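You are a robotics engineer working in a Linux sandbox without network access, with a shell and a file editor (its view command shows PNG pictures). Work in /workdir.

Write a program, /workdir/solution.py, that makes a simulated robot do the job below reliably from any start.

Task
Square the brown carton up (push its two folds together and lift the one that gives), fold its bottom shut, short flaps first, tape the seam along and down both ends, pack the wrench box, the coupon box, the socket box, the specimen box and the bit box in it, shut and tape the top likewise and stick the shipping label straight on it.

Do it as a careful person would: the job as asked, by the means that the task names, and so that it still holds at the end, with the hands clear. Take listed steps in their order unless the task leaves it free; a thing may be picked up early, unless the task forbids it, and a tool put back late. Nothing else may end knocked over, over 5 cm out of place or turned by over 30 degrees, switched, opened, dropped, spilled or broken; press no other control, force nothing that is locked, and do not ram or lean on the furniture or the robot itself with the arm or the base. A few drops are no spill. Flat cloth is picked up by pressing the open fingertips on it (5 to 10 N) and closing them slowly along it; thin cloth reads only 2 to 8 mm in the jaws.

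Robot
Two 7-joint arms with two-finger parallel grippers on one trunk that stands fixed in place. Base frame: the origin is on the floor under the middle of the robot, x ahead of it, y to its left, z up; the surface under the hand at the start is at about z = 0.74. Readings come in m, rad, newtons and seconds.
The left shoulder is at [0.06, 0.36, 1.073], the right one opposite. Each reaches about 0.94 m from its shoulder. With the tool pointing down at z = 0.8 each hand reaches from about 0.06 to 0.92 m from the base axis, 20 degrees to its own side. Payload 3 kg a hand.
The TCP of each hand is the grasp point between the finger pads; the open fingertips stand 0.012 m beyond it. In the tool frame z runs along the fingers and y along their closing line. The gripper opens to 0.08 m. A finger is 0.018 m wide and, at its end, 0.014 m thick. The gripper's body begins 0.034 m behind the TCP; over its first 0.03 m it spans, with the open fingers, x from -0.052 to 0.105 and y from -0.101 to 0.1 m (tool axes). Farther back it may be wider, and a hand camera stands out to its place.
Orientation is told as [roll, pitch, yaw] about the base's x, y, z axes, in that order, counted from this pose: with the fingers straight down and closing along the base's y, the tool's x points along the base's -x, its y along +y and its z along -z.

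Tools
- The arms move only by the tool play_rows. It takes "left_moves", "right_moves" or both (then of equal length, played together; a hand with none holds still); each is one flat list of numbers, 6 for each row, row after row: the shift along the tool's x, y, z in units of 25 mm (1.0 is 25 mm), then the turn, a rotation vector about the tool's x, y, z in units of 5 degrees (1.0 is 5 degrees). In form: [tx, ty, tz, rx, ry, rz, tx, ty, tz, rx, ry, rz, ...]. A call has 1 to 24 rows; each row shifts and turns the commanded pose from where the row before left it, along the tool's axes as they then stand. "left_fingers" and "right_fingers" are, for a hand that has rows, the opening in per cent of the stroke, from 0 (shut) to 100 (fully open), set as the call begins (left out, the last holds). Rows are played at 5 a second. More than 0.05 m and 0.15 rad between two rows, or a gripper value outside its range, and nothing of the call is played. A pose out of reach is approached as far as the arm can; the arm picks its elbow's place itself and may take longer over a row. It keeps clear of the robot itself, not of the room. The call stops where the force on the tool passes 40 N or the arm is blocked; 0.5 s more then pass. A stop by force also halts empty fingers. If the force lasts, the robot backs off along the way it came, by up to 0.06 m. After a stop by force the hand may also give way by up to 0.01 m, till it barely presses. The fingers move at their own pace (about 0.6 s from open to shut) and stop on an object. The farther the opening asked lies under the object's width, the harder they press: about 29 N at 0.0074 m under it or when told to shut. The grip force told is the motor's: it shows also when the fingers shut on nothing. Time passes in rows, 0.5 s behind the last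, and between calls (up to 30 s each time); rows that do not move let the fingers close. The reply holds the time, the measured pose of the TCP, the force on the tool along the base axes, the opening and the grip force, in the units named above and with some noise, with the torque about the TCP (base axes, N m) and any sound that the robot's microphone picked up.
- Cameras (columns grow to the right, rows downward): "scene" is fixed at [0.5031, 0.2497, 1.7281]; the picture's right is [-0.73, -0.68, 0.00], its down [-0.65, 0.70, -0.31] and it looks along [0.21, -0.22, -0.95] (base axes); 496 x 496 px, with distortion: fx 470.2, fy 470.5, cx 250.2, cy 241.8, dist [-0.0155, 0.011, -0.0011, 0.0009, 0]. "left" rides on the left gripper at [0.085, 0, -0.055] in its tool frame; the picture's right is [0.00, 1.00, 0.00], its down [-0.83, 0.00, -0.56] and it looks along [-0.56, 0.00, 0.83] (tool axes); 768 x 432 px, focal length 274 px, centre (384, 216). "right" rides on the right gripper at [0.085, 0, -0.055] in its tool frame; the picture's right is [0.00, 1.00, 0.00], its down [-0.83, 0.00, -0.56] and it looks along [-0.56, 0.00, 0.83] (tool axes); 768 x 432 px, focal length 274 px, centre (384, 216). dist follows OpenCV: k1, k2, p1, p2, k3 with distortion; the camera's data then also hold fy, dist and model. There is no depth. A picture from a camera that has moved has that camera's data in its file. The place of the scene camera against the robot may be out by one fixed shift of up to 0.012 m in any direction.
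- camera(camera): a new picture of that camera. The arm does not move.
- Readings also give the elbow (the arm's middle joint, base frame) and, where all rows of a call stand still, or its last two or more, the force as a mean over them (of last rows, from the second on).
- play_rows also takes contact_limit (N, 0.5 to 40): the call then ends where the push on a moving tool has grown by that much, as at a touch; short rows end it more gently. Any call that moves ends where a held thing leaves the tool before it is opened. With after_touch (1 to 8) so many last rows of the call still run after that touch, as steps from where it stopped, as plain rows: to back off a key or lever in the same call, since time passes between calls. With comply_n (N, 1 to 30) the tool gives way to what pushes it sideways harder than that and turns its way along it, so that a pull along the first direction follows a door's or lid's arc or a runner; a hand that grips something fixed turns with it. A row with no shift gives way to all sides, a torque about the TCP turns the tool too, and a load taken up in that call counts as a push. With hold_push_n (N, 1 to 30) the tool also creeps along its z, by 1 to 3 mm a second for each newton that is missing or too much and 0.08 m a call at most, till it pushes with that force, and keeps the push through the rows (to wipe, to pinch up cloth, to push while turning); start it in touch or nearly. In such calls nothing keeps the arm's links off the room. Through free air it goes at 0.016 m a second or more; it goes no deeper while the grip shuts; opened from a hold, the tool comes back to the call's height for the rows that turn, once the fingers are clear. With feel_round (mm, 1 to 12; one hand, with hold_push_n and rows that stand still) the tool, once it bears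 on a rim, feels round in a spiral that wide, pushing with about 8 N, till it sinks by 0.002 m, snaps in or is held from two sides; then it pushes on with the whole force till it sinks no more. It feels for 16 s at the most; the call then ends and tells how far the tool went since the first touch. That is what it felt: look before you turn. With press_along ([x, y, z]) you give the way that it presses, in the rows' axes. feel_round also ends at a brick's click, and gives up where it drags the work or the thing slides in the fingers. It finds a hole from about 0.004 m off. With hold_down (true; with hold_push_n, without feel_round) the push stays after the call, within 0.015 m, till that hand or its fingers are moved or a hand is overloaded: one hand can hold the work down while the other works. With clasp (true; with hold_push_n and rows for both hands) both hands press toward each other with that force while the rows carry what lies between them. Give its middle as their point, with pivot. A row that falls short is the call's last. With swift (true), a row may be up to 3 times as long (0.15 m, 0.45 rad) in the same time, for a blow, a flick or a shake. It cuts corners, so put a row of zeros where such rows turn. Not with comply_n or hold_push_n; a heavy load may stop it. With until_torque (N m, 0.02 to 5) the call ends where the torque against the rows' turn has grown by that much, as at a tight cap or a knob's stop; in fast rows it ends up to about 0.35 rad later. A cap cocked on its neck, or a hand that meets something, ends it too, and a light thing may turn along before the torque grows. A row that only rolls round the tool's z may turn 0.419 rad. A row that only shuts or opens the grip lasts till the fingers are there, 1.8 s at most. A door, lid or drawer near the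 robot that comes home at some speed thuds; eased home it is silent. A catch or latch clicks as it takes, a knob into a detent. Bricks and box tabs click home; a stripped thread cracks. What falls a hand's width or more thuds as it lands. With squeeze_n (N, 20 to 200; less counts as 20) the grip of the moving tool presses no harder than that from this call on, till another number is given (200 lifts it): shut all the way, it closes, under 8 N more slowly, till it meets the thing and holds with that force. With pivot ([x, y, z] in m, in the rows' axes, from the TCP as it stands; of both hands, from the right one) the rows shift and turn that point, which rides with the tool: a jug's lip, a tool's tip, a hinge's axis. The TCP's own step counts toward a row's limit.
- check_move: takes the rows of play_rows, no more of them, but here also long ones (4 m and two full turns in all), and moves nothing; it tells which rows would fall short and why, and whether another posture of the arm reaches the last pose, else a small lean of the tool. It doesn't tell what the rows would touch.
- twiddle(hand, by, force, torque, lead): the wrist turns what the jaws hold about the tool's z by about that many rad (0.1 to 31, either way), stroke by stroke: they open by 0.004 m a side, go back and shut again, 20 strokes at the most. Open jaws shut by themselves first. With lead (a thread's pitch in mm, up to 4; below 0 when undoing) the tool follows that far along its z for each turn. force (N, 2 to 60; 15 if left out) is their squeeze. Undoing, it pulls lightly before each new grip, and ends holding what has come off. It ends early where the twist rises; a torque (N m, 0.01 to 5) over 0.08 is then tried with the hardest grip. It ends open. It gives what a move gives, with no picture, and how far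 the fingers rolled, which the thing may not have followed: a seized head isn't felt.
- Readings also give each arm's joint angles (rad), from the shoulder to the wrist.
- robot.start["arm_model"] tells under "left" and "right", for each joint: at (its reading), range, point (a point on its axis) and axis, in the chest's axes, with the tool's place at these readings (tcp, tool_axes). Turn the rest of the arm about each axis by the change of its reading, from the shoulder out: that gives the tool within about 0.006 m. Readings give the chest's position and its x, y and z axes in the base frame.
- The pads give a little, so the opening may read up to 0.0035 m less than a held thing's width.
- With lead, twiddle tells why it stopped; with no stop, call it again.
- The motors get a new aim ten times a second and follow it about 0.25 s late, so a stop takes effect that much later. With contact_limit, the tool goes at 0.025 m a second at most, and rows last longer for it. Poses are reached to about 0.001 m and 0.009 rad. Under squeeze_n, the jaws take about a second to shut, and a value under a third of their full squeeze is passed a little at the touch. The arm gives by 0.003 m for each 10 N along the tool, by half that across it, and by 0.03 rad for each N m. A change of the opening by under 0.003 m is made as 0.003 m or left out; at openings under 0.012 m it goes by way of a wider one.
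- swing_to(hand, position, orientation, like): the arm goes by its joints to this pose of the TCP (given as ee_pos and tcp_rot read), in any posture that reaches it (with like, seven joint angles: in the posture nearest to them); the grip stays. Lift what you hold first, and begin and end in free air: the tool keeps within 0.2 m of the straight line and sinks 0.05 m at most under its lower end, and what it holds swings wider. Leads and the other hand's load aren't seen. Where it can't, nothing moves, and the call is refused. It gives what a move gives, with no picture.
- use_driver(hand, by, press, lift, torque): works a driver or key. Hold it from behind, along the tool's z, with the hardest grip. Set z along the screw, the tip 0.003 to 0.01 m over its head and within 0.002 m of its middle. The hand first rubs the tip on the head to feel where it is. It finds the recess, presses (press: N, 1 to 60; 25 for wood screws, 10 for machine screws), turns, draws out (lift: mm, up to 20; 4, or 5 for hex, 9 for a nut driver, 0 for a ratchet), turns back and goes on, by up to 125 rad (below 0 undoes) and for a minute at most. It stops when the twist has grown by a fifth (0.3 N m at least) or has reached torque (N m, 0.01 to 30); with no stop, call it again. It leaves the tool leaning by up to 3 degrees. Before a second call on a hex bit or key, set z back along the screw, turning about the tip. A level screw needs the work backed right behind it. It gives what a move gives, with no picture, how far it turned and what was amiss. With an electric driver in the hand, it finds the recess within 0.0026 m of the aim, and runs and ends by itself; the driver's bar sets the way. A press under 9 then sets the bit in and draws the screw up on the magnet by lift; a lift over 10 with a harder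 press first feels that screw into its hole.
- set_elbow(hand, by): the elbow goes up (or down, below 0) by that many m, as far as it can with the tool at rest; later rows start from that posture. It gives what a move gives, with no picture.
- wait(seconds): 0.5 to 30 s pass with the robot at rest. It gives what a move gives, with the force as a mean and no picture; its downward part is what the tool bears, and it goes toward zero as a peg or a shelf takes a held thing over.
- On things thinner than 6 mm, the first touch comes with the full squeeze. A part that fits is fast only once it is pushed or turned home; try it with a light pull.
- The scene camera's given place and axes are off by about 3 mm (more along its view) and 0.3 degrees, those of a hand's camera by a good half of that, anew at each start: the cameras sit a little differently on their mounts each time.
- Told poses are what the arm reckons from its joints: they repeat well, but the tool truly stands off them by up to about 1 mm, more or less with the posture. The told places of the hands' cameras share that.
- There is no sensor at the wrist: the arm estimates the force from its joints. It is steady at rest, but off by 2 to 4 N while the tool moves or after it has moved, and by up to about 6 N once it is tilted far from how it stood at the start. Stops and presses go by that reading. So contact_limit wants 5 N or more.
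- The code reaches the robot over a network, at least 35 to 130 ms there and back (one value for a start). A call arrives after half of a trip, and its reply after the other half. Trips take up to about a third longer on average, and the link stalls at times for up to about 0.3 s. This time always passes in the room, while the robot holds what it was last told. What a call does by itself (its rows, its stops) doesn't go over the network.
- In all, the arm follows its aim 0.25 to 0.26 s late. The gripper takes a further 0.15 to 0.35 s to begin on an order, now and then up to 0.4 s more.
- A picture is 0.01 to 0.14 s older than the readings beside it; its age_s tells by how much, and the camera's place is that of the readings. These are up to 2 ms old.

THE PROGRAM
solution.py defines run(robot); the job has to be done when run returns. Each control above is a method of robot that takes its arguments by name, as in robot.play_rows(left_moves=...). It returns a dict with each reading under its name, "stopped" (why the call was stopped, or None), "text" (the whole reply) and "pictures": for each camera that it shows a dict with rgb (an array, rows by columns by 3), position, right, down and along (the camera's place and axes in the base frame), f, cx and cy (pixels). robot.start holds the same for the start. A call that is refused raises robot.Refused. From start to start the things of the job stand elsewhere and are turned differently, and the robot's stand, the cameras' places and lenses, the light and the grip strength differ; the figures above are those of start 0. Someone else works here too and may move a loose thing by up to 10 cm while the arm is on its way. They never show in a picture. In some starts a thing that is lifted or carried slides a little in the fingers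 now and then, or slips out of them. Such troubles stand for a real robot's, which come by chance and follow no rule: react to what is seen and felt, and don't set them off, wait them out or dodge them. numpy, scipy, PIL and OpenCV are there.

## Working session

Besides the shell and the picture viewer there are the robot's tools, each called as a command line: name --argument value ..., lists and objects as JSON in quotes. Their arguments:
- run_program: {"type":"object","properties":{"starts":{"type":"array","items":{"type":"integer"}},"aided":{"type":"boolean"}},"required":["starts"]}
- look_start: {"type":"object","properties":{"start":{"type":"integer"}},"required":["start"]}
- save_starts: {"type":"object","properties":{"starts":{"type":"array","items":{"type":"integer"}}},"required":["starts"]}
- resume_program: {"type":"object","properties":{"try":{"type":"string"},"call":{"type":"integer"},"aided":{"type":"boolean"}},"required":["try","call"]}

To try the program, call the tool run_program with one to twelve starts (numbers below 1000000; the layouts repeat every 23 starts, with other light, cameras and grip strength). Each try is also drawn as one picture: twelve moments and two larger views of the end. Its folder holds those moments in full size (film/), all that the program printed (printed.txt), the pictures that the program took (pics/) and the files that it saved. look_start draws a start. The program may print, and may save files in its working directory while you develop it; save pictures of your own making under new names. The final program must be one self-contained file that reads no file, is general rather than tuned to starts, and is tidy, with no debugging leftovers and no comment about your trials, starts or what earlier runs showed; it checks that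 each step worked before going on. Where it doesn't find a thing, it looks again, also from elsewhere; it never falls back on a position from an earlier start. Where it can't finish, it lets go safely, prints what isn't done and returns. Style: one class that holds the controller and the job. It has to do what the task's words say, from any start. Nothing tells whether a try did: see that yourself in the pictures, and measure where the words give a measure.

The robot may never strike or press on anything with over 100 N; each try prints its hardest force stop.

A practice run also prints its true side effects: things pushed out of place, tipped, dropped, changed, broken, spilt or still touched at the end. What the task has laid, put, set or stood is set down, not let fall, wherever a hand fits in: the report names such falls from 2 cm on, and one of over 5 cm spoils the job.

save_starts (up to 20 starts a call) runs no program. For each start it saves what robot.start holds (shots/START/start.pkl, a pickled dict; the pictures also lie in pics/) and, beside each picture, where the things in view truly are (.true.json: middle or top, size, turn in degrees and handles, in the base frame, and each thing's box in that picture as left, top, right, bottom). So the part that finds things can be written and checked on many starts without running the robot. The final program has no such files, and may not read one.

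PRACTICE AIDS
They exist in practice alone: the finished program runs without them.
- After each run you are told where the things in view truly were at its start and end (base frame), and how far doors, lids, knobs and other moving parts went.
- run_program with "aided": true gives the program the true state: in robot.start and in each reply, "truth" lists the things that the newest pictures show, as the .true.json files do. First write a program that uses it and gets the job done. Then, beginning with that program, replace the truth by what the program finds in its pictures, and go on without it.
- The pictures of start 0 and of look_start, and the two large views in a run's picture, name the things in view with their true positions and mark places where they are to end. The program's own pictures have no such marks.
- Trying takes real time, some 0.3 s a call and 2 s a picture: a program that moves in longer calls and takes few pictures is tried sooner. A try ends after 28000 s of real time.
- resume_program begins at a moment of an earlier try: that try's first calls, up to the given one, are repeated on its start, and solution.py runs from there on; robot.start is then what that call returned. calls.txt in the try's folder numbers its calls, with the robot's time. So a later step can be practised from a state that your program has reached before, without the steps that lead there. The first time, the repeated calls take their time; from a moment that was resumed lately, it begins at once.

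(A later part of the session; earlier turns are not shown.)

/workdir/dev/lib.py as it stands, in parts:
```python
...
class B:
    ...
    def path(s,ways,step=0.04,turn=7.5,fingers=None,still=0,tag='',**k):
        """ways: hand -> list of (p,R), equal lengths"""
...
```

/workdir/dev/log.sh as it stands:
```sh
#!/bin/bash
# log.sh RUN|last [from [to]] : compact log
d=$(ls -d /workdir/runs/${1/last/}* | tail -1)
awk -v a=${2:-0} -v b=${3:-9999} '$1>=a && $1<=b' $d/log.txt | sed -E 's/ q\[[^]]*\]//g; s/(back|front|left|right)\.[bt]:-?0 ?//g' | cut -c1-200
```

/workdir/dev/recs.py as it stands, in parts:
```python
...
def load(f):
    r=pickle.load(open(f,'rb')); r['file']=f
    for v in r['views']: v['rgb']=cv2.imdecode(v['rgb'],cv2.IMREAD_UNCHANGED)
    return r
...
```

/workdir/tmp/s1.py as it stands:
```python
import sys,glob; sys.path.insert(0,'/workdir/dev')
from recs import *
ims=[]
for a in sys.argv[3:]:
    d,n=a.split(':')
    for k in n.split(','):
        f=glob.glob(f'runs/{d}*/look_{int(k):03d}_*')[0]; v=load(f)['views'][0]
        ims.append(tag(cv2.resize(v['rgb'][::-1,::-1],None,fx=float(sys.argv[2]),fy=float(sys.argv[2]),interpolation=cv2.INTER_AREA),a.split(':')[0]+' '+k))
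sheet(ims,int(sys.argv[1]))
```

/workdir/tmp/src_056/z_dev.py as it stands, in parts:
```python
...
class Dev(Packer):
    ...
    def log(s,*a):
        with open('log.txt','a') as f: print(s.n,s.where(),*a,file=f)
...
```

```bash
cd /workdir; for d in runs/05[0-6]_* runs/04*; do [ -f $d/log.txt ] && echo $(basename $d) $(grep -E "fetch_gun.* g2[12]\.[0-9]/" $d/log.txt | head -1 | grep -oE "g2[12]\.[0-9]/[0-9]+"); done | awk 'NF==2{split($1,a,"start"); split($2,b,"/"); g[a[2]]=b[2]} END{for(k in g) printf "%s:%s ",k,g[k]}'; echo; cat runs/056_start32/printed.txt | cut -c1-1800; dev/log.sh 056_start32 240 290
```

```text
27:31 30:34 31:29 32:25 34:24 46:24 47:31 48:24 49:23 51:26 52:34 
3 survey:638 gun ok [31 77] [0.883 -0.497] 10.0 err [-8.4 2.2] -0.0d
3 survey:638 label ok [38 71 42] [0.880 -0.344] 0.0 err [-12.5 1.5] 0.0d
82 fetch_gun:900 gun ok [31 80] [0.884 -0.502] 9.6 moved [1 -5] err [-7.4 -2.4] -0.4d
m [39 160] m [37 161] feel 2/6.7 feel 11/1.3 G24; wre f14 dip0 o0 y1; cou f9 dip0 o0 y88; soc f56 dip0 o0 y93; spe f10 dip0 o0 y94; bit f48 dip6 o0 y178; 244 tape_seam:1018 carton ok [17] [0.665 -0.083] 3.5 moved [0 -4] err [-1.1 -7.3] 1.1d
m [36 156] 252 fetch_gun:909 stopped in row 5 (right hand): the held thing left the tool; the commanded pose is now the
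@ 252 ['start_strip:988', 'fetch_gun:909', 'go:458'] Trouble in start_strip: the move was stopped: stopped in row 5 (right hand): the held thing left the tool; the commanded pose is now the measured one
G20; m [40 161] m [40 164] feel 5/4.0 276 finish_strip:1004 stopped in row 7 (left hand): the force on the tool passed its limit at 41 N (the readings
@ 276 ['finish_strip:1004', 'go:458', 'move:421'] Trouble in finish_strip: the move was stopped: stopped in row 7 (left hand): the force on the tool passed its limit at 41 N (the readings are from after the stop); the commanded pose is now the measured one
G25; 287 is_taped:951 carton NOT FOUND [9] [11]
290 is_taped:951 carton NOT FOUND [11] [13]
293 is_taped:951 carton NOT FOUND [12] [13]
296 is_taped:951 carton NOT FOUND [10] [12]
@ 296 ['tape_seam:1027', 'is_taped:951', 'find_carton:621'] Trouble in tape_seam: the carton is not to be seen
G0; Not done: tape the top, stick the label on
240 shut_top:1246 560s r e[0.1 0.2 -0.2] F[-1 2 0] g25.6/0
241 shut_top:1247 561s r e[0.0 -0.4 0.2] F[1 2 3] g25.6/0
242 tape_seam:1016 564s r e[0.7 -0.4 0.0] F[-0 1 2] g79.9/0
243 tape_seam:1018 look left
244 tape_seam:1018 look right
244 tape_seam:1018 carton ok [17] [0.665 -0.083] 3.5 moved [0 -4] err [-1.1 -7.3] 1.1d back.b:90 back.t:88 back.w:92 front.b:90 front.t:89 left.b:90 left.t:90 left.w:88
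245 fetch_gun:898 569s r e[0.3 0.5 -0.5] F[0 2 2] g79.9/0
246 fetch_gun:899 570s r e[0.1 0.4 0.0] F[0 2 0] g79.9/0
247 fetch_gun:900 look right
247 fetch_gun:900 gun ok [30 78] [0.886 -0.505] 8.8 moved [3 -3] 
248 fetch_gun:902 574s r e[0.4 -0.1 -0.1] F[0 1 2] g60.1/0
249 fetch_gun:903 577s r e[0.7 -0.5 0.2] F[-0 2 1] g60.1/0
250 fetch_gun:904 579s r e[0.2 -0.4 0.4] F[-1 3 1] g22.0/25
251 fetch_gun:908 look right
252 fetch_gun:909 582s r e[47.3 -182.5 -225.6] F[-1 1 3] g0.0/20 stopped in row 5 (right hand): the held thing left the tool; the commanded pose is now the measured one
253 put_gun_back:928 584s r e[-0.4 -0.4 -1.0] F[-1 3 1] g0.0/19
254 tape_seam:1016 588s r e[-0.9 -0.2 -1.1] F[2 2 3] g79.9/0
255 tape_seam:1018 look left
256 tape_seam:1018 look right
256 tape_seam:1018 carton ok [16] [0.670 -0.081] -0.0 moved [5 2] err [3.0 -5.7] -2.7d back.b:90 back.t:82 back.w:92 front.t:85 left.b:90 left.t:90 left.w:88 right.t:89
257 fetch_gun:898 592s r e[-0.1 0.7 0.6] F[1 3 1] g79.9/0
258 fetch_gun:899 594s r e[0.2 -0.0 0.9] F[-1 0 2] g79.9/0
259 fetch_gun:900 look right
259 fetch_gun:900 gun ok [30 79] [0.886 -0.505] 9.2 moved [0 -0] 
260 fetch_gun:902 597s r e[0.2 -0.6 -0.7] F[-2 1 3] g59.8/0
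261 fetch_gun:903 600s r e[0.3 0.5 0.0] F[1 -0 2] g59.8/0
262 fetch_gun:904 602s r e[-0.0 0.4 -0.8] F[0 0 4] g22.0/25
263 fetch_gun:908 look right
264 fetch_gun:909 608s r e[-0.1 -0.2 -0.9] F[-1 -0 -3] g22.0/26
265 fetch_gun:909 612s r e[-0.1 0.2 -0.9] F[-3 -1 -3] g22.0/25
266 fetch_gun:913 look right
267 start_strip:990 614s r e[-0.1 -0.2 -0.9] F[-2 0 -2] g22.0/25
268 start_strip:991 616s r e[0.6 0.0 0.0] F[3 1 -1] g22.0/25 heard: rip
269 start_strip:992 620s r e[0.1 0.3 -0.4] F[-1 1 -2] g22.0/25 heard: rip, snap, rip, rip
270 start_strip:993 621s r e[1.7 -1.1 0.9] F[4 2 -1] g22.7/25
271 start_strip:993 623s r e[1.4 -0.4 2.1] F[3 2 0] g22.7/25
272 start_strip:993 624s r e[1.8 -0.4 4.9] F[2 2 4] g22.7/25
273 start_strip:997 627s r e[2.3 -1.0 5.1] F[5 2 5] g28.4/25
274 finish_strip:1002 627s l e[1.1 -2.4 6.0] F[0 -1 -1] g60.1/2
275 finish_strip:1003 629s l e[0.1 -1.6 4.0] F[0 1 -0] g59.8/0
276 finish_strip:1004 631s l e[-25.7 46.4 56.6] F[-2 -0 6] g79.9/1 stopped in row 7 (left hand): the force on the tool passed its limit at 41 N (the readings are from after the stop); the commanded po
277 tape_seam:1024 632s l e[0.0 -0.6 -3.6] F[0 -0 1] g79.6/0
278 tape_seam:1025 634s l e[-1.2 -1.3 -2.3] F[-0 -1 -0] g79.6/0
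279 put_gun_back:925 637s r e[-2.8 0.2 -1.8] F[-2 -0 -2] g22.0/25 heard: snap
280 put_gun_back:928 641s r e[1.9 -1.8 -0.7] F[0 2 -2] g22.0/25
281 put_gun_back:930 643s r e[7.6 -3.9 3.7] F[0 -0 -4] g22.0/25
282 put_gun_back:931 645s r e[8.9 -4.5 5.1] F[2 -1 1] g22.0/25
283 put_gun_back:932 647s r e[8.2 -4.7 3.9] F[0 -2 2] g59.8/0
284 put_gun_back:933 649s r e[0.7 -1.5 3.8] F[-0 2 2] g59.8/0
285 is_taped:950 652s l e[-0.7 -0.9 -1.4] F[-0 0 0] g79.6/0 r e[1.9 -1.2 -1.5] F[1 2 1] g79.9/0
286 is_taped:951 look left
287 is_taped:951 look right
287 is_taped:951 carton NOT FOUND [9] [11] back.t:16 back.w:90 front.b:90 front.t:21 left.t:82 left.w:90 right.t:82 right.w:90
288 is_taped:951 657s l e[-1.2 0.3 -0.9] F[0 -0 -0] g79.6/0 r e[-1.4 0.2 0.2] F[2 2 2] g79.9/0
289 is_taped:951 look left
290 is_taped:951 look right
290 is_taped:951 carton NOT FOUND [11] [13] back.t:16 back.w:90 front.b:90 front.t:21 left.t:82 left.w:90 right.t:82 right.w:90
```

```bash
cd /workdir; cat runs/056_start46/printed.txt | cut -c1-700 | tail -8; dev/log.sh 056_start46 1 400 | grep -E "gun |label " | grep -v carton | head; dev/log.sh 056_start46 246 270; ls runs/056_start46/look*fetch*; grep -hE "gun (ok|NOT)" runs/054_start25/log.txt runs/054_start23/log.txt | cut -c1-150
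```

```text
m [40 165] m [40 167] feel 2/2.1 feel 5/2.2 G24; wre f26 dip0 o0 y174; 151 grip_box:1100 stopped in row 4 (left hand): the force on the tool changed by as much as was asked; the c
@ 151 ['pack_box:1160', 'grip_box:1437', 'grip_box:1100'] Trouble in pack_box: the move was stopped: stopped in row 4 (left hand): the force on the tool changed by as much as was asked; the commanded pose now lies on the row's line, as far along as the tool got
wre f26 dip0 o0 y174; soc f17 dip0 o0 y100; cou f17 dip0 o0 y77; soc f105 dip0 o0 y100; spe f40 dip0 o0 y97; bit f20 dip6 o0 y174; m [38 162] m [66 260] @ 277 ['start_strip:988', 'fetch_gun:914'] Trouble in start_strip: the gun has slid in the fingers
G24; m [36 162] m [36 189] @ 296 ['start_strip:988', 'fetch_gun:914'] Trouble in start_strip: the gun has slid in the fingers
G24; 300 put_gun_back:931 stopped in row 5 (right hand): the force on the tool passed its limit at 46 N (the reading
@ 300 ['tape_seam:1021', 'put_gun_back:1435', 'put_gun_back:931'] Trouble in tape_seam: the move was stopped: stopped in row 5 (right hand): the force on the tool passed its limit at 46 N (the readings are from after the stop); the commanded pose is now the measured one
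G24; Not done: tape the top, stick the label on
3 survey:638 gun ok [32 76] [0.887 -0.407] 25.3 err [-0.1 -2.5] -0.7d 
3 survey:638 label ok [34 63 43] [0.940 -0.351] -7.2 err [1.0 -0.5] -1.2d 
82 fetch_gun:900 gun ok [28 76] [0.886 -0.406] 25.5 moved [-1 1] err [-0.7 -1.4] -0.5d 
270 fetch_gun:900 gun ok [26 82] [0.901 -0.374] 20.1 moved [14 31] 
289 fetch_gun:900 gun ok [28 81] [0.899 -0.376] 19.7 moved [-2 -2] err [-1.2 -0.8] -0.3d 
246 shut_top:1222 540s l e[-0.7 -0.1 0.3] F[1 0 -0] g79.6/0
247 shut_top:1223 544s l e[0.3 -1.1 11.1] F[-8 6 21] g79.2/0
249 shut_top:1226 559s l e[0.2 -0.6 0.6] F[-0 -0 0] g79.6/0
250 shut_top:1228 564s l e[-0.2 -0.2 3.1] F[-2 1 4] g79.6/0
251 shut_top:1231 565s r e[-0.1 -1.0 -0.2] F[-0 1 -1] g15.8/0
252 shut_top:1232 566s r e[0.1 -1.4 0.2] F[-1 2 -1] g15.8/0
253 shut_top:1233 568s r e[4.1 -2.8 15.2] F[-4 2 26] g24.8/0
254 shut_top:1234 569s r e[1.4 -3.6 4.2] F[0 -3 8] g24.8/0
255 shut_top:1235 575s r e[0.8 -0.1 1.9] F[-0 0 4] g24.8/0
256 shut_top:1235 576s r e[0.6 0.4 3.0] F[1 1 6] g24.8/0
257 shut_top:1239 577s l e[-0.4 -0.5 0.1] F[-0 1 1] g79.6/0
258 shut_top:1240 579s l e[-0.4 0.0 -0.2] F[-2 -0 0] g79.6/0
259 shut_top:1241 582s l e[-0.2 0.3 0.6] F[-1 0 -1] g59.8/0
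260 shut_top:1242 584s l e[0.1 0.4 -0.2] F[-1 -1 -3] g59.8/0
261 shut_top:1243 590s l e[-0.5 -0.9 3.8] F[-0 2 3] g59.8/1
262 shut_top:1243 591s l e[-0.6 -2.5 4.6] F[-1 -1 6] g59.4/0
263 shut_top:1246 592s r e[-0.7 -0.5 -1.1] F[-1 0 -1] g24.8/0
264 shut_top:1247 593s r e[-0.2 -0.7 -0.7] F[-1 0 -0] g24.8/0
265 tape_seam:1016 595s r e[-0.0 -0.6 0.2] F[-0 -0 1] g79.9/0
266 tape_seam:1018 look left
267 tape_seam:1018 look right
267 tape_seam:1018 carton ok [18] [0.669 -0.062] 1.3 moved [0 2] err [0.5 1.7] 0.8d back.b:90 back.t:88 back.w:92 front.b:90 front.t:88 left.b:90 left.t:90 left.w:88
268 fetch_gun:898 600s r e[0.3 0.7 0.0] F[-0 1 0] g79.9/0
269 fetch_gun:899 601s r e[0.1 -0.0 0.3] F[-1 -0 1] g79.9/0
270 fetch_gun:900 look right
270 fetch_gun:900 gun ok [26 82] [0.901 -0.374] 20.1 moved [14 31] 
runs/056_start46/look_082_fetch_gun.pkl
runs/056_start46/look_086_fetch_gun.pkl
runs/056_start46/look_089_fetch_gun.pkl
runs/056_start46/look_270_fetch_gun.pkl
runs/056_start46/look_274_fetch_gun.pkl
runs/056_start46/look_277_fetch_gun.pkl
runs/056_start46/look_289_fetch_gun.pkl
runs/056_start46/look_293_fetch_gun.pkl
runs/056_start46/look_296_fetch_gun.pkl
3 survey:620 gun ok [29 76] [0.916 -0.543] 4.2 
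74 fetch_gun:882 gun ok [26 81] [0.916 -0.540] 5.2 moved [-1 3] err [2.1 0.1] 0.2d 
92 fetch_gun:882 gun ok [27 81] [0.917 -0.540] 5.8 moved [1 1] err [1.8 -0.8] -0.2d 
110 fetch_gun:882 gun ok [26 81] [0.918 -0.538] 6.4 moved [1 1] err [2.0 0.3] 0.4d 
3 survey:620 gun ok [33 77] [0.883 -0.407] 25.3 err [-4.1 -2.5] -0.7d 
82 fetch_gun:882 gun ok [29 78] [0.885 -0.408] 25.3 moved [2 -2] err [-2.1 -4.0] -0.7d 
259 fetch_gun:882 gun ok [27 79] [0.900 -0.384] 18.5 moved [15 24] 
277 fetch_gun:882 gun ok [29 79] [0.902 -0.396] 15.6 moved [2 -12] 
295 fetch_gun:882 gun ok [29 79] [0.900 -0.399] 15.8 moved [-2 -3] 
313 fetch_gun:882 gun ok [28 78] [0.901 -0.404] 15.4 moved [1 -5] 
```

```bash
cd /workdir; python3 tmp/s1.py 2 0.8 056_start46:82,270 054_start23:259,277; dev/log.sh 056_start46 105 119; dev/log.sh 056_start46 271 278; python3 - <<'E'
import sys,glob; sys.path.insert(0,'/workdir/dev')
from recs import *
for f in sorted(glob.glob('runs/056_start46/look*')):
    t=load(f)['T'].get('red tape gun')
    if t: print(f[23:26],t['centre'][:2],t['yaw'],end='; ')
E
```

```text
105 finish_strip:1009 249s r e[-0.9 1.7 -0.1] F[-5 -1 -3] g22.0/23 heard: rip
106 finish_strip:1009 250s r e[-2.0 1.6 0.2] F[-6 -1 -3] g22.0/24
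107 finish_strip:1010 253s r e[-1.6 1.7 -0.3] F[-6 -1 -3] g22.3/24 heard: rip
108 finish_strip:1011 258s r e[0.3 0.7 0.6] F[-1 -1 -5] g22.3/24 heard: snap
109 tape_seam:1024 259s l e[-0.0 -0.4 -0.3] F[0 -2 -2] g79.9/0
110 tape_seam:1025 261s l e[0.4 -0.5 -0.3] F[-1 -1 -2] g79.9/0
111 put_gun_back:925 264s r e[0.3 0.6 0.1] F[-2 -1 -5] g22.0/24
112 put_gun_back:928 268s r e[-0.3 0.6 0.3] F[1 1 -3] g22.0/24
113 put_gun_back:930 270s r e[-0.6 -0.1 -0.4] F[-0 0 -3] g22.0/24
114 put_gun_back:931 272s r e[0.0 -0.0 0.7] F[-0 -0 -4] g22.0/24
115 put_gun_back:932 273s r e[-0.1 -0.0 0.7] F[0 -0 -0] g59.8/0
116 put_gun_back:933 275s r e[-0.6 0.9 0.0] F[0 1 -1] g59.8/0
117 is_taped:950 278s l e[0.2 0.1 0.0] F[-2 -1 1] g79.9/0 r e[-0.4 0.7 -0.1] F[0 0 -1] g79.9/0
118 is_taped:951 look left
119 is_taped:951 look right
119 is_taped:951 carton ok [26] [0.675 -0.061] -2.0 moved [0 0] err [0.1 0.7] -0.3d back.b:90 back.t:1 back.w:92 front.b:90 left.b:91 left.w:88 right.b:91 right.w:88
271 fetch_gun:902 605s r e[0.5 -0.9 -0.3] F[-0 -0 2] g59.8/0
272 fetch_gun:903 608s r e[0.6 -0.3 -0.4] F[-1 -0 1] g59.8/0
273 fetch_gun:904 610s r e[0.3 -0.2 -0.4] F[-1 0 2] g22.0/25
274 fetch_gun:908 look right
275 fetch_gun:909 617s r e[0.1 0.5 -0.1] F[-2 -1 -6] g22.0/24
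276 fetch_gun:909 620s r e[-0.5 0.7 -1.1] F[-1 -1 -6] g22.0/24
277 fetch_gun:913 look right
278 put_gun_back:925 624s r e[0.1 0.8 -0.4] F[2 -1 -4] g22.0/24
02_ [0.739, -0.422] 26.0; 03_ [0.739, -0.422] 26.0; 13_ [0.739, -0.422] 26.0; 14_ [0.739, -0.422] 26.0; 82_ [0.739, -0.422] 26.0; 86_ [0.739, -0.421] 25.0; 89_ [0.843, -0.07] 1.0; 49_ [0.74, -0.421] 26.0; 59_ [0.74, -0.421] 26.0; 61_ [0.74, -0.421] 26.0; 77_ [0.74, -0.421] 26.0; 00_ [0.74, -0.421] 26.0; 14_ [0.74, -0.421] 26.0; 27_ [0.74, -0.421] 26.0; 74_ [0.752, -0.377] 20.0; 77_ [0.837, -0.047] 73.0; 89_ [0.751, -0.378] 20.0; 93_ [0.751, -0.377] 20.0; 96_ [0.837, -0.055] 33.0; 
```

View /workdir/tmp/m.png

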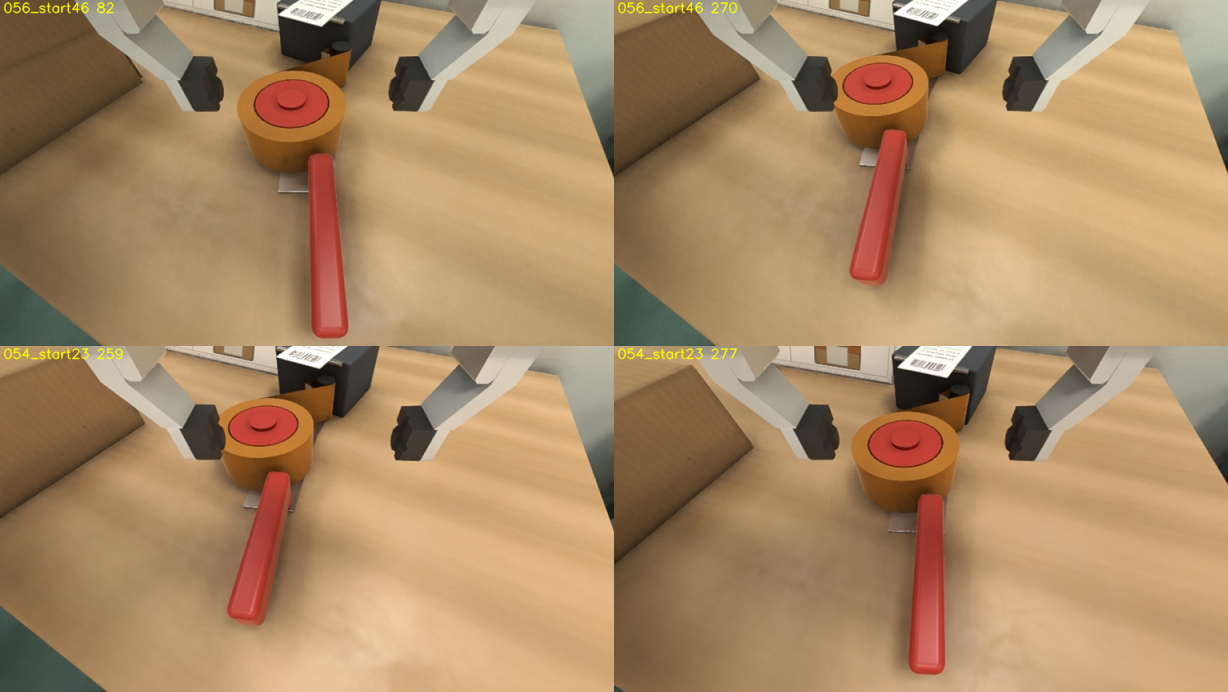

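```bash
cd /workdir; cat > dev/forces.py <<'E'
import sys,re,glob,collections,numpy as np
D=collections.defaultdict(list)
for d in sorted(sum([glob.glob('runs/'+a+'*') for a in sys.argv[1:]],[])):
    for l in open(d+'/log.txt'):
        w=l.split()
        for m in re.finditer(r' ([lr]) e\[([^]]*)\] F\[([^]]*)\]',l):
            e=np.linalg.norm([float(a) for a in m[2].split()]); F=np.linalg.norm([float(a) for a in m[3].split()])
            D[(int(w[1].split(':')[1]),w[1].split(':')[0],m[1])].append((F,e,d.split('start')[1],w[0]))
for k,v in sorted(D.items()):
    F=np.array([a[0] for a in v]); e=np.array([a[1] for a in v])
    if F.max()>11 or e.max()>7:
        top=sorted(v,key=lambda a:-a[0]-2*a[1])[:3]
        print(k[1],k[0],k[2],f'n{len(v)} F{np.median(F):.0f} e{np.median(e):.0f} max',*[f'{a[0]:.0f}/{a[1]:.0f}@{a[2]}:{a[3]}' for a in top])
E
python3 dev/forces.py 056; grep -h "shut_top.*carton ok" runs/056*/log.txt | grep -oE "(back|front)\.t:-?[0-9]+" | tr '\n' ' '; grep -h "shut_top.*carton ok" runs/056*/log.txt | cut -d' ' -f1-2 | tr '\n' ' '
```

```text
withdraw 480 l n5 F1 e1 max 6/13@46:301 1/4@49:335 1/1@46:152
drag_flat 711 r n12 F7 e3 max 21/14@30:8 10/3@49:8 9/3@33:8
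raise_walls 739 l n16 F15 e8 max 19/8@31:19 16/9@46:19 17/9@34:19
raise_walls 739 r n16 F15 e8 max 20/9@34:19 18/9@31:19 17/10@30:39
raise_walls 741 l n32 F10 e5 max 19/10@34:21 17/9@52:21 17/8@47:20
raise_walls 741 r n32 F9 e5 max 13/8@34:21 11/7@52:21 11/6@34:20
turn_over 789 r n21 F8 e4 max 12/5@34:127 11/4@34:34 8/5@31:128
turn_over 790 l n21 F8 e4 max 11/4@31:35 10/4@52:147 9/5@51:128
turn_over 790 r n21 F8 e4 max 11/4@31:35 11/4@34:128 9/5@31:129
turn_over 792 l n31 F8 e4 max 11/4@51:36 10/5@48:56 10/4@47:36
turn_over 792 r n31 F9 e5 max 13/5@34:129 10/6@31:130 13/5@34:130
turn_over 794 r n21 F8 e4 max 12/4@34:131 11/4@34:37 9/5@30:153
turn_over 795 l n21 F8 e4 max 12/4@52:38 11/5@47:38 10/5@32:38
turn_over 795 r n21 F9 e4 max 14/4@30:58 11/5@32:134 11/5@34:38
fold_bottom_short_flaps 831 l n22 F7 e4 max 11/6@32:47 11/5@49:47 11/4@34:47
fold_bottom_short_flaps 831 r n22 F6 e3 max 11/5@27:47 9/5@52:47 10/4@32:47
hold_shut 878 l n16 F9 e4 max 11/5@31:76 10/5@27:76 10/4@30:96
fetch_gun 909 r n55 F5 e1 max 3/294@32:252 7/4@49:296 6/3@49:244
put_gun_back 930 r n27 F3 e2 max 22/12@46:299 4/9@32:281 4/3@52:321
put_gun_back 931 r n27 F3 e2 max 6/24@46:300 2/11@32:282 5/3@52:133
put_gun_back 932 r n26 F1 e2 max 3/10@32:283 3/2@49:273 1/3@52:134
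start_strip 993 r n53 F5 e2 max 15/8@32:94 10/4@27:259 6/5@52:303
finish_strip 1004 l n24 F2 e1 max 6/78@32:276 3/2@51:274 1/2@52:117
finish_strip 1005 l n23 F9 e4 max 13/5@32:99 12/5@34:100 12/4@47:99
finish_strip 1006 r n46 F6 e3 max 11/6@32:100 11/5@51:100 11/5@48:120
grip_box 1100 l n56 F2 e1 max 2/12@46:151 4/1@31:206 2/1@32:206
lower_into_carton 1145 l n50 F2 e1 max 13/10@51:223 10/8@32:212 11/7@34:224
pack_box 1162 l n50 F2 e1 max 2/9@51:224 1/8@32:213 1/7@34:225
shut_top 1221 r n10 F12 e5 max 14/6@51:233 13/6@30:244 12/6@34:234
shut_top 1223 l n10 F7 e3 max 23/11@46:247 18/9@31:224 18/8@32:224
shut_top 1233 r n10 F2 e1 max 26/16@46:253 3/2@27:229 4/1@34:242
take_label 1259 r n11 F2 e1 max 5/10@47:303 3/1@34:306 3/1@27:293
lay_label 1275 r n7 F12 e5 max 17/7@27:308 13/5@30:323 12/5@48:321
stick_label 1302 r n18 F10 e4 max 13/4@51:317 13/4@51:320 11/4@34:319
back.t:-86 front.t:-86 back.t:-86 front.t:-87 back.t:-86 front.t:-85 back.t:-87 front.t:-85 back.t:-86 front.t:-87 back.t:-86 front.t:-85 back.t:-85 front.t:-87 back.t:-86 front.t:-86 back.t:-85 front.t:-87 back.t:-85 front.t:-70 219 shut_top:1217 242 shut_top:1217 220 shut_top:1217 220 shut_top:1217 232 shut_top:1217 243 shut_top:1217 219 shut_top:1217 240 shut_top:1217 231 shut_top:1217 264 shut_top:1217 
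```

```bash
cd /workdir; dev/log.sh 056_start30 3 14 | cut -c1-170; dev/log.sh 056_start51 215 226 | cut -c1-150; dev/log.sh 056_start32 209 213| cut -c1-150; grep -E "^(8|9|10) " runs/056_start30/log.txt | grep -oE " r e.*" 
```

```text
3 survey:638 look right
3 survey:638 carton ok [22] [0.688 -0.056] 25.5 moved [-22 -46] err [-2.0 -2.5] 0.5d back.w:178 left.w:2
3 survey:638 gun ok [31 73] [0.984 -0.540] 8.0 
3 survey:638 label ok [36 77 40] [0.875 -0.321] -11.1 err [2.5 -1.5] 0.9d 
3 survey:638 wrench ok [29 62] [29 62] [0.795 0.321] -21.5 err [-1.0 0.0] 0.5d 
3 survey:638 coupon ok [29 63] [29 63] [0.720 0.203] -77.4 err [-1.0 -0.5] -0.4d 
3 survey:638 socket ok [31 85] [31 85] [0.611 0.257] 71.5 err [-2.5 -1.0] -0.5d 
3 survey:638 specimen ok [28 37] [28 37] [0.792 0.170] 90.4 err [-2.5 -1.0] -4.6d 
3 survey:638 bit ok [25 51] [25 51] [0.900 0.128] -87.1 err [-1.0 -1.5] -3.1d 
4 drag_flat:708 13s l e[0.6 -0.1 0.5] F[0 0 1] g80.0/0 r e[0.1 -0.9 -1.1] F[0 0 1] g80.0/0
5 drag_flat:709 look left
6 drag_flat:709 look right
6 drag_flat:709 carton ok [17] [0.688 -0.056] 25.7 moved [0 0] err [-2.0 -2.5] 0.7d back.w:178 left.w:2
7 drag_flat:710 18s l e[-0.5 0.3 0.3] F[1 1 0] g40.0/0 r e[0.3 1.1 1.3] F[-1 0 -0] g40.0/0
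8 drag_flat:711 19s l e[-0.5 0.4 3.7] F[0 1 5] g39.8/0 r e[3.0 0.7 13.8] F[-7 -1 20] g40.0/0
9 drag_flat:712 23s l e[0.1 -0.5 3.7] F[1 -1 6] g40.2/1 r e[1.1 0.1 3.5] F[4 -1 4] g39.8/0
10 drag_flat:713 24s l e[-0.8 0.1 -0.1] F[-0 -0 1] g40.0/0 r e[0.2 0.4 -0.4] F[-1 1 0] g40.0/0
11 drag_flat:714 26s l e[-1.0 0.3 0.4] F[1 0 1] g40.0/0 r e[0.3 1.0 -0.4] F[-0 1 0] g40.0/0
12 raise_walls:733 30s l e[-0.6 0.6 0.3] F[1 1 1] g80.0/0 r e[0.1 0.8 0.5] F[-0 -0 1] g80.0/0
13 raise_walls:734 look left
14 raise_walls:734 look right
14 raise_walls:734 carton ok [20] [0.682 -0.022] 2.8 moved [2 -2] err [-2.0 1.0] -0.2d back.w:178 left.w:2 right.w:2
215 hover:1095 look left
215 hover:1095 bit ok [30 41] [30 41] [0.859 0.204] 74.1 moved [-1 -1] err [-2.0 0.0] -0.9d 
216 grip_box:1098 477s l e[0.1 -0.1 -0.3] F[3 -0 -1] g79.9/0
217 grip_box:1100 479s l e[0.3 0.1 0.4] F[0 -0 -2] g79.9/0
218 grip_box:1101 481s l e[0.3 0.0 -0.2] F[-1 -1 -2] g59.8/27
219 grip_box:1104 482s l e[0.0 0.2 -0.5] F[2 -2 -2] g59.8/26
220 lower_into_carton:1142 488s l e[-0.0 0.1 -0.4] F[-1 0 -2] g59.8/26
221 lower_into_carton:1142 491s l e[0.7 0.1 0.4] F[1 -1 -2] g59.8/26
222 lower_into_carton:1144 492s l e[-0.4 -0.4 0.5] F[-1 -1 -2] g59.8/26
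223 lower_into_carton:1145 493s l e[3.2 -0.1 9.7] F[-0 3 13] g59.8/26
224 pack_box:1162 497s l e[3.1 -0.0 8.8] F[1 -1 1] g67.7/0
225 leave_carton:1151 498s l e[0.2 0.3 -0.2] F[-1 0 -2] g67.7/0
226 leave_carton:1152 500s l e[-0.2 -0.1 0.3] F[-2 0 -0] g67.7/0
209 lower_into_carton:1142 483s l e[-0.1 -0.2 0.3] F[-1 2 -1] g59.8/25
210 lower_into_carton:1142 486s l e[-0.5 0.2 -0.0] F[-1 1 0] g59.8/24
211 lower_into_carton:1144 487s l e[0.0 0.2 1.6] F[-2 0 -0] g59.8/25
212 lower_into_carton:1145 488s l e[1.6 -0.1 7.7] F[-1 1 10] g59.8/25
213 pack_box:1162 490s l e[1.7 0.1 7.9] F[-1 0 0] g67.7/0
 r e[3.0 0.7 13.8] F[-7 -1 20] g40.0/0 q[0.1 0.9 0.1 1.4 -0.1 0.8 -0.2]
 r e[1.1 0.1 3.5] F[4 -1 4] g39.8/0 q[0.2 0.7 0.0 1.8 -0.0 0.6 0.2]
 r e[0.2 0.4 -0.4] F[-1 1 0] g40.0/0 q[0.2 0.7 0.0 1.9 -0.0 0.6 0.2]
```

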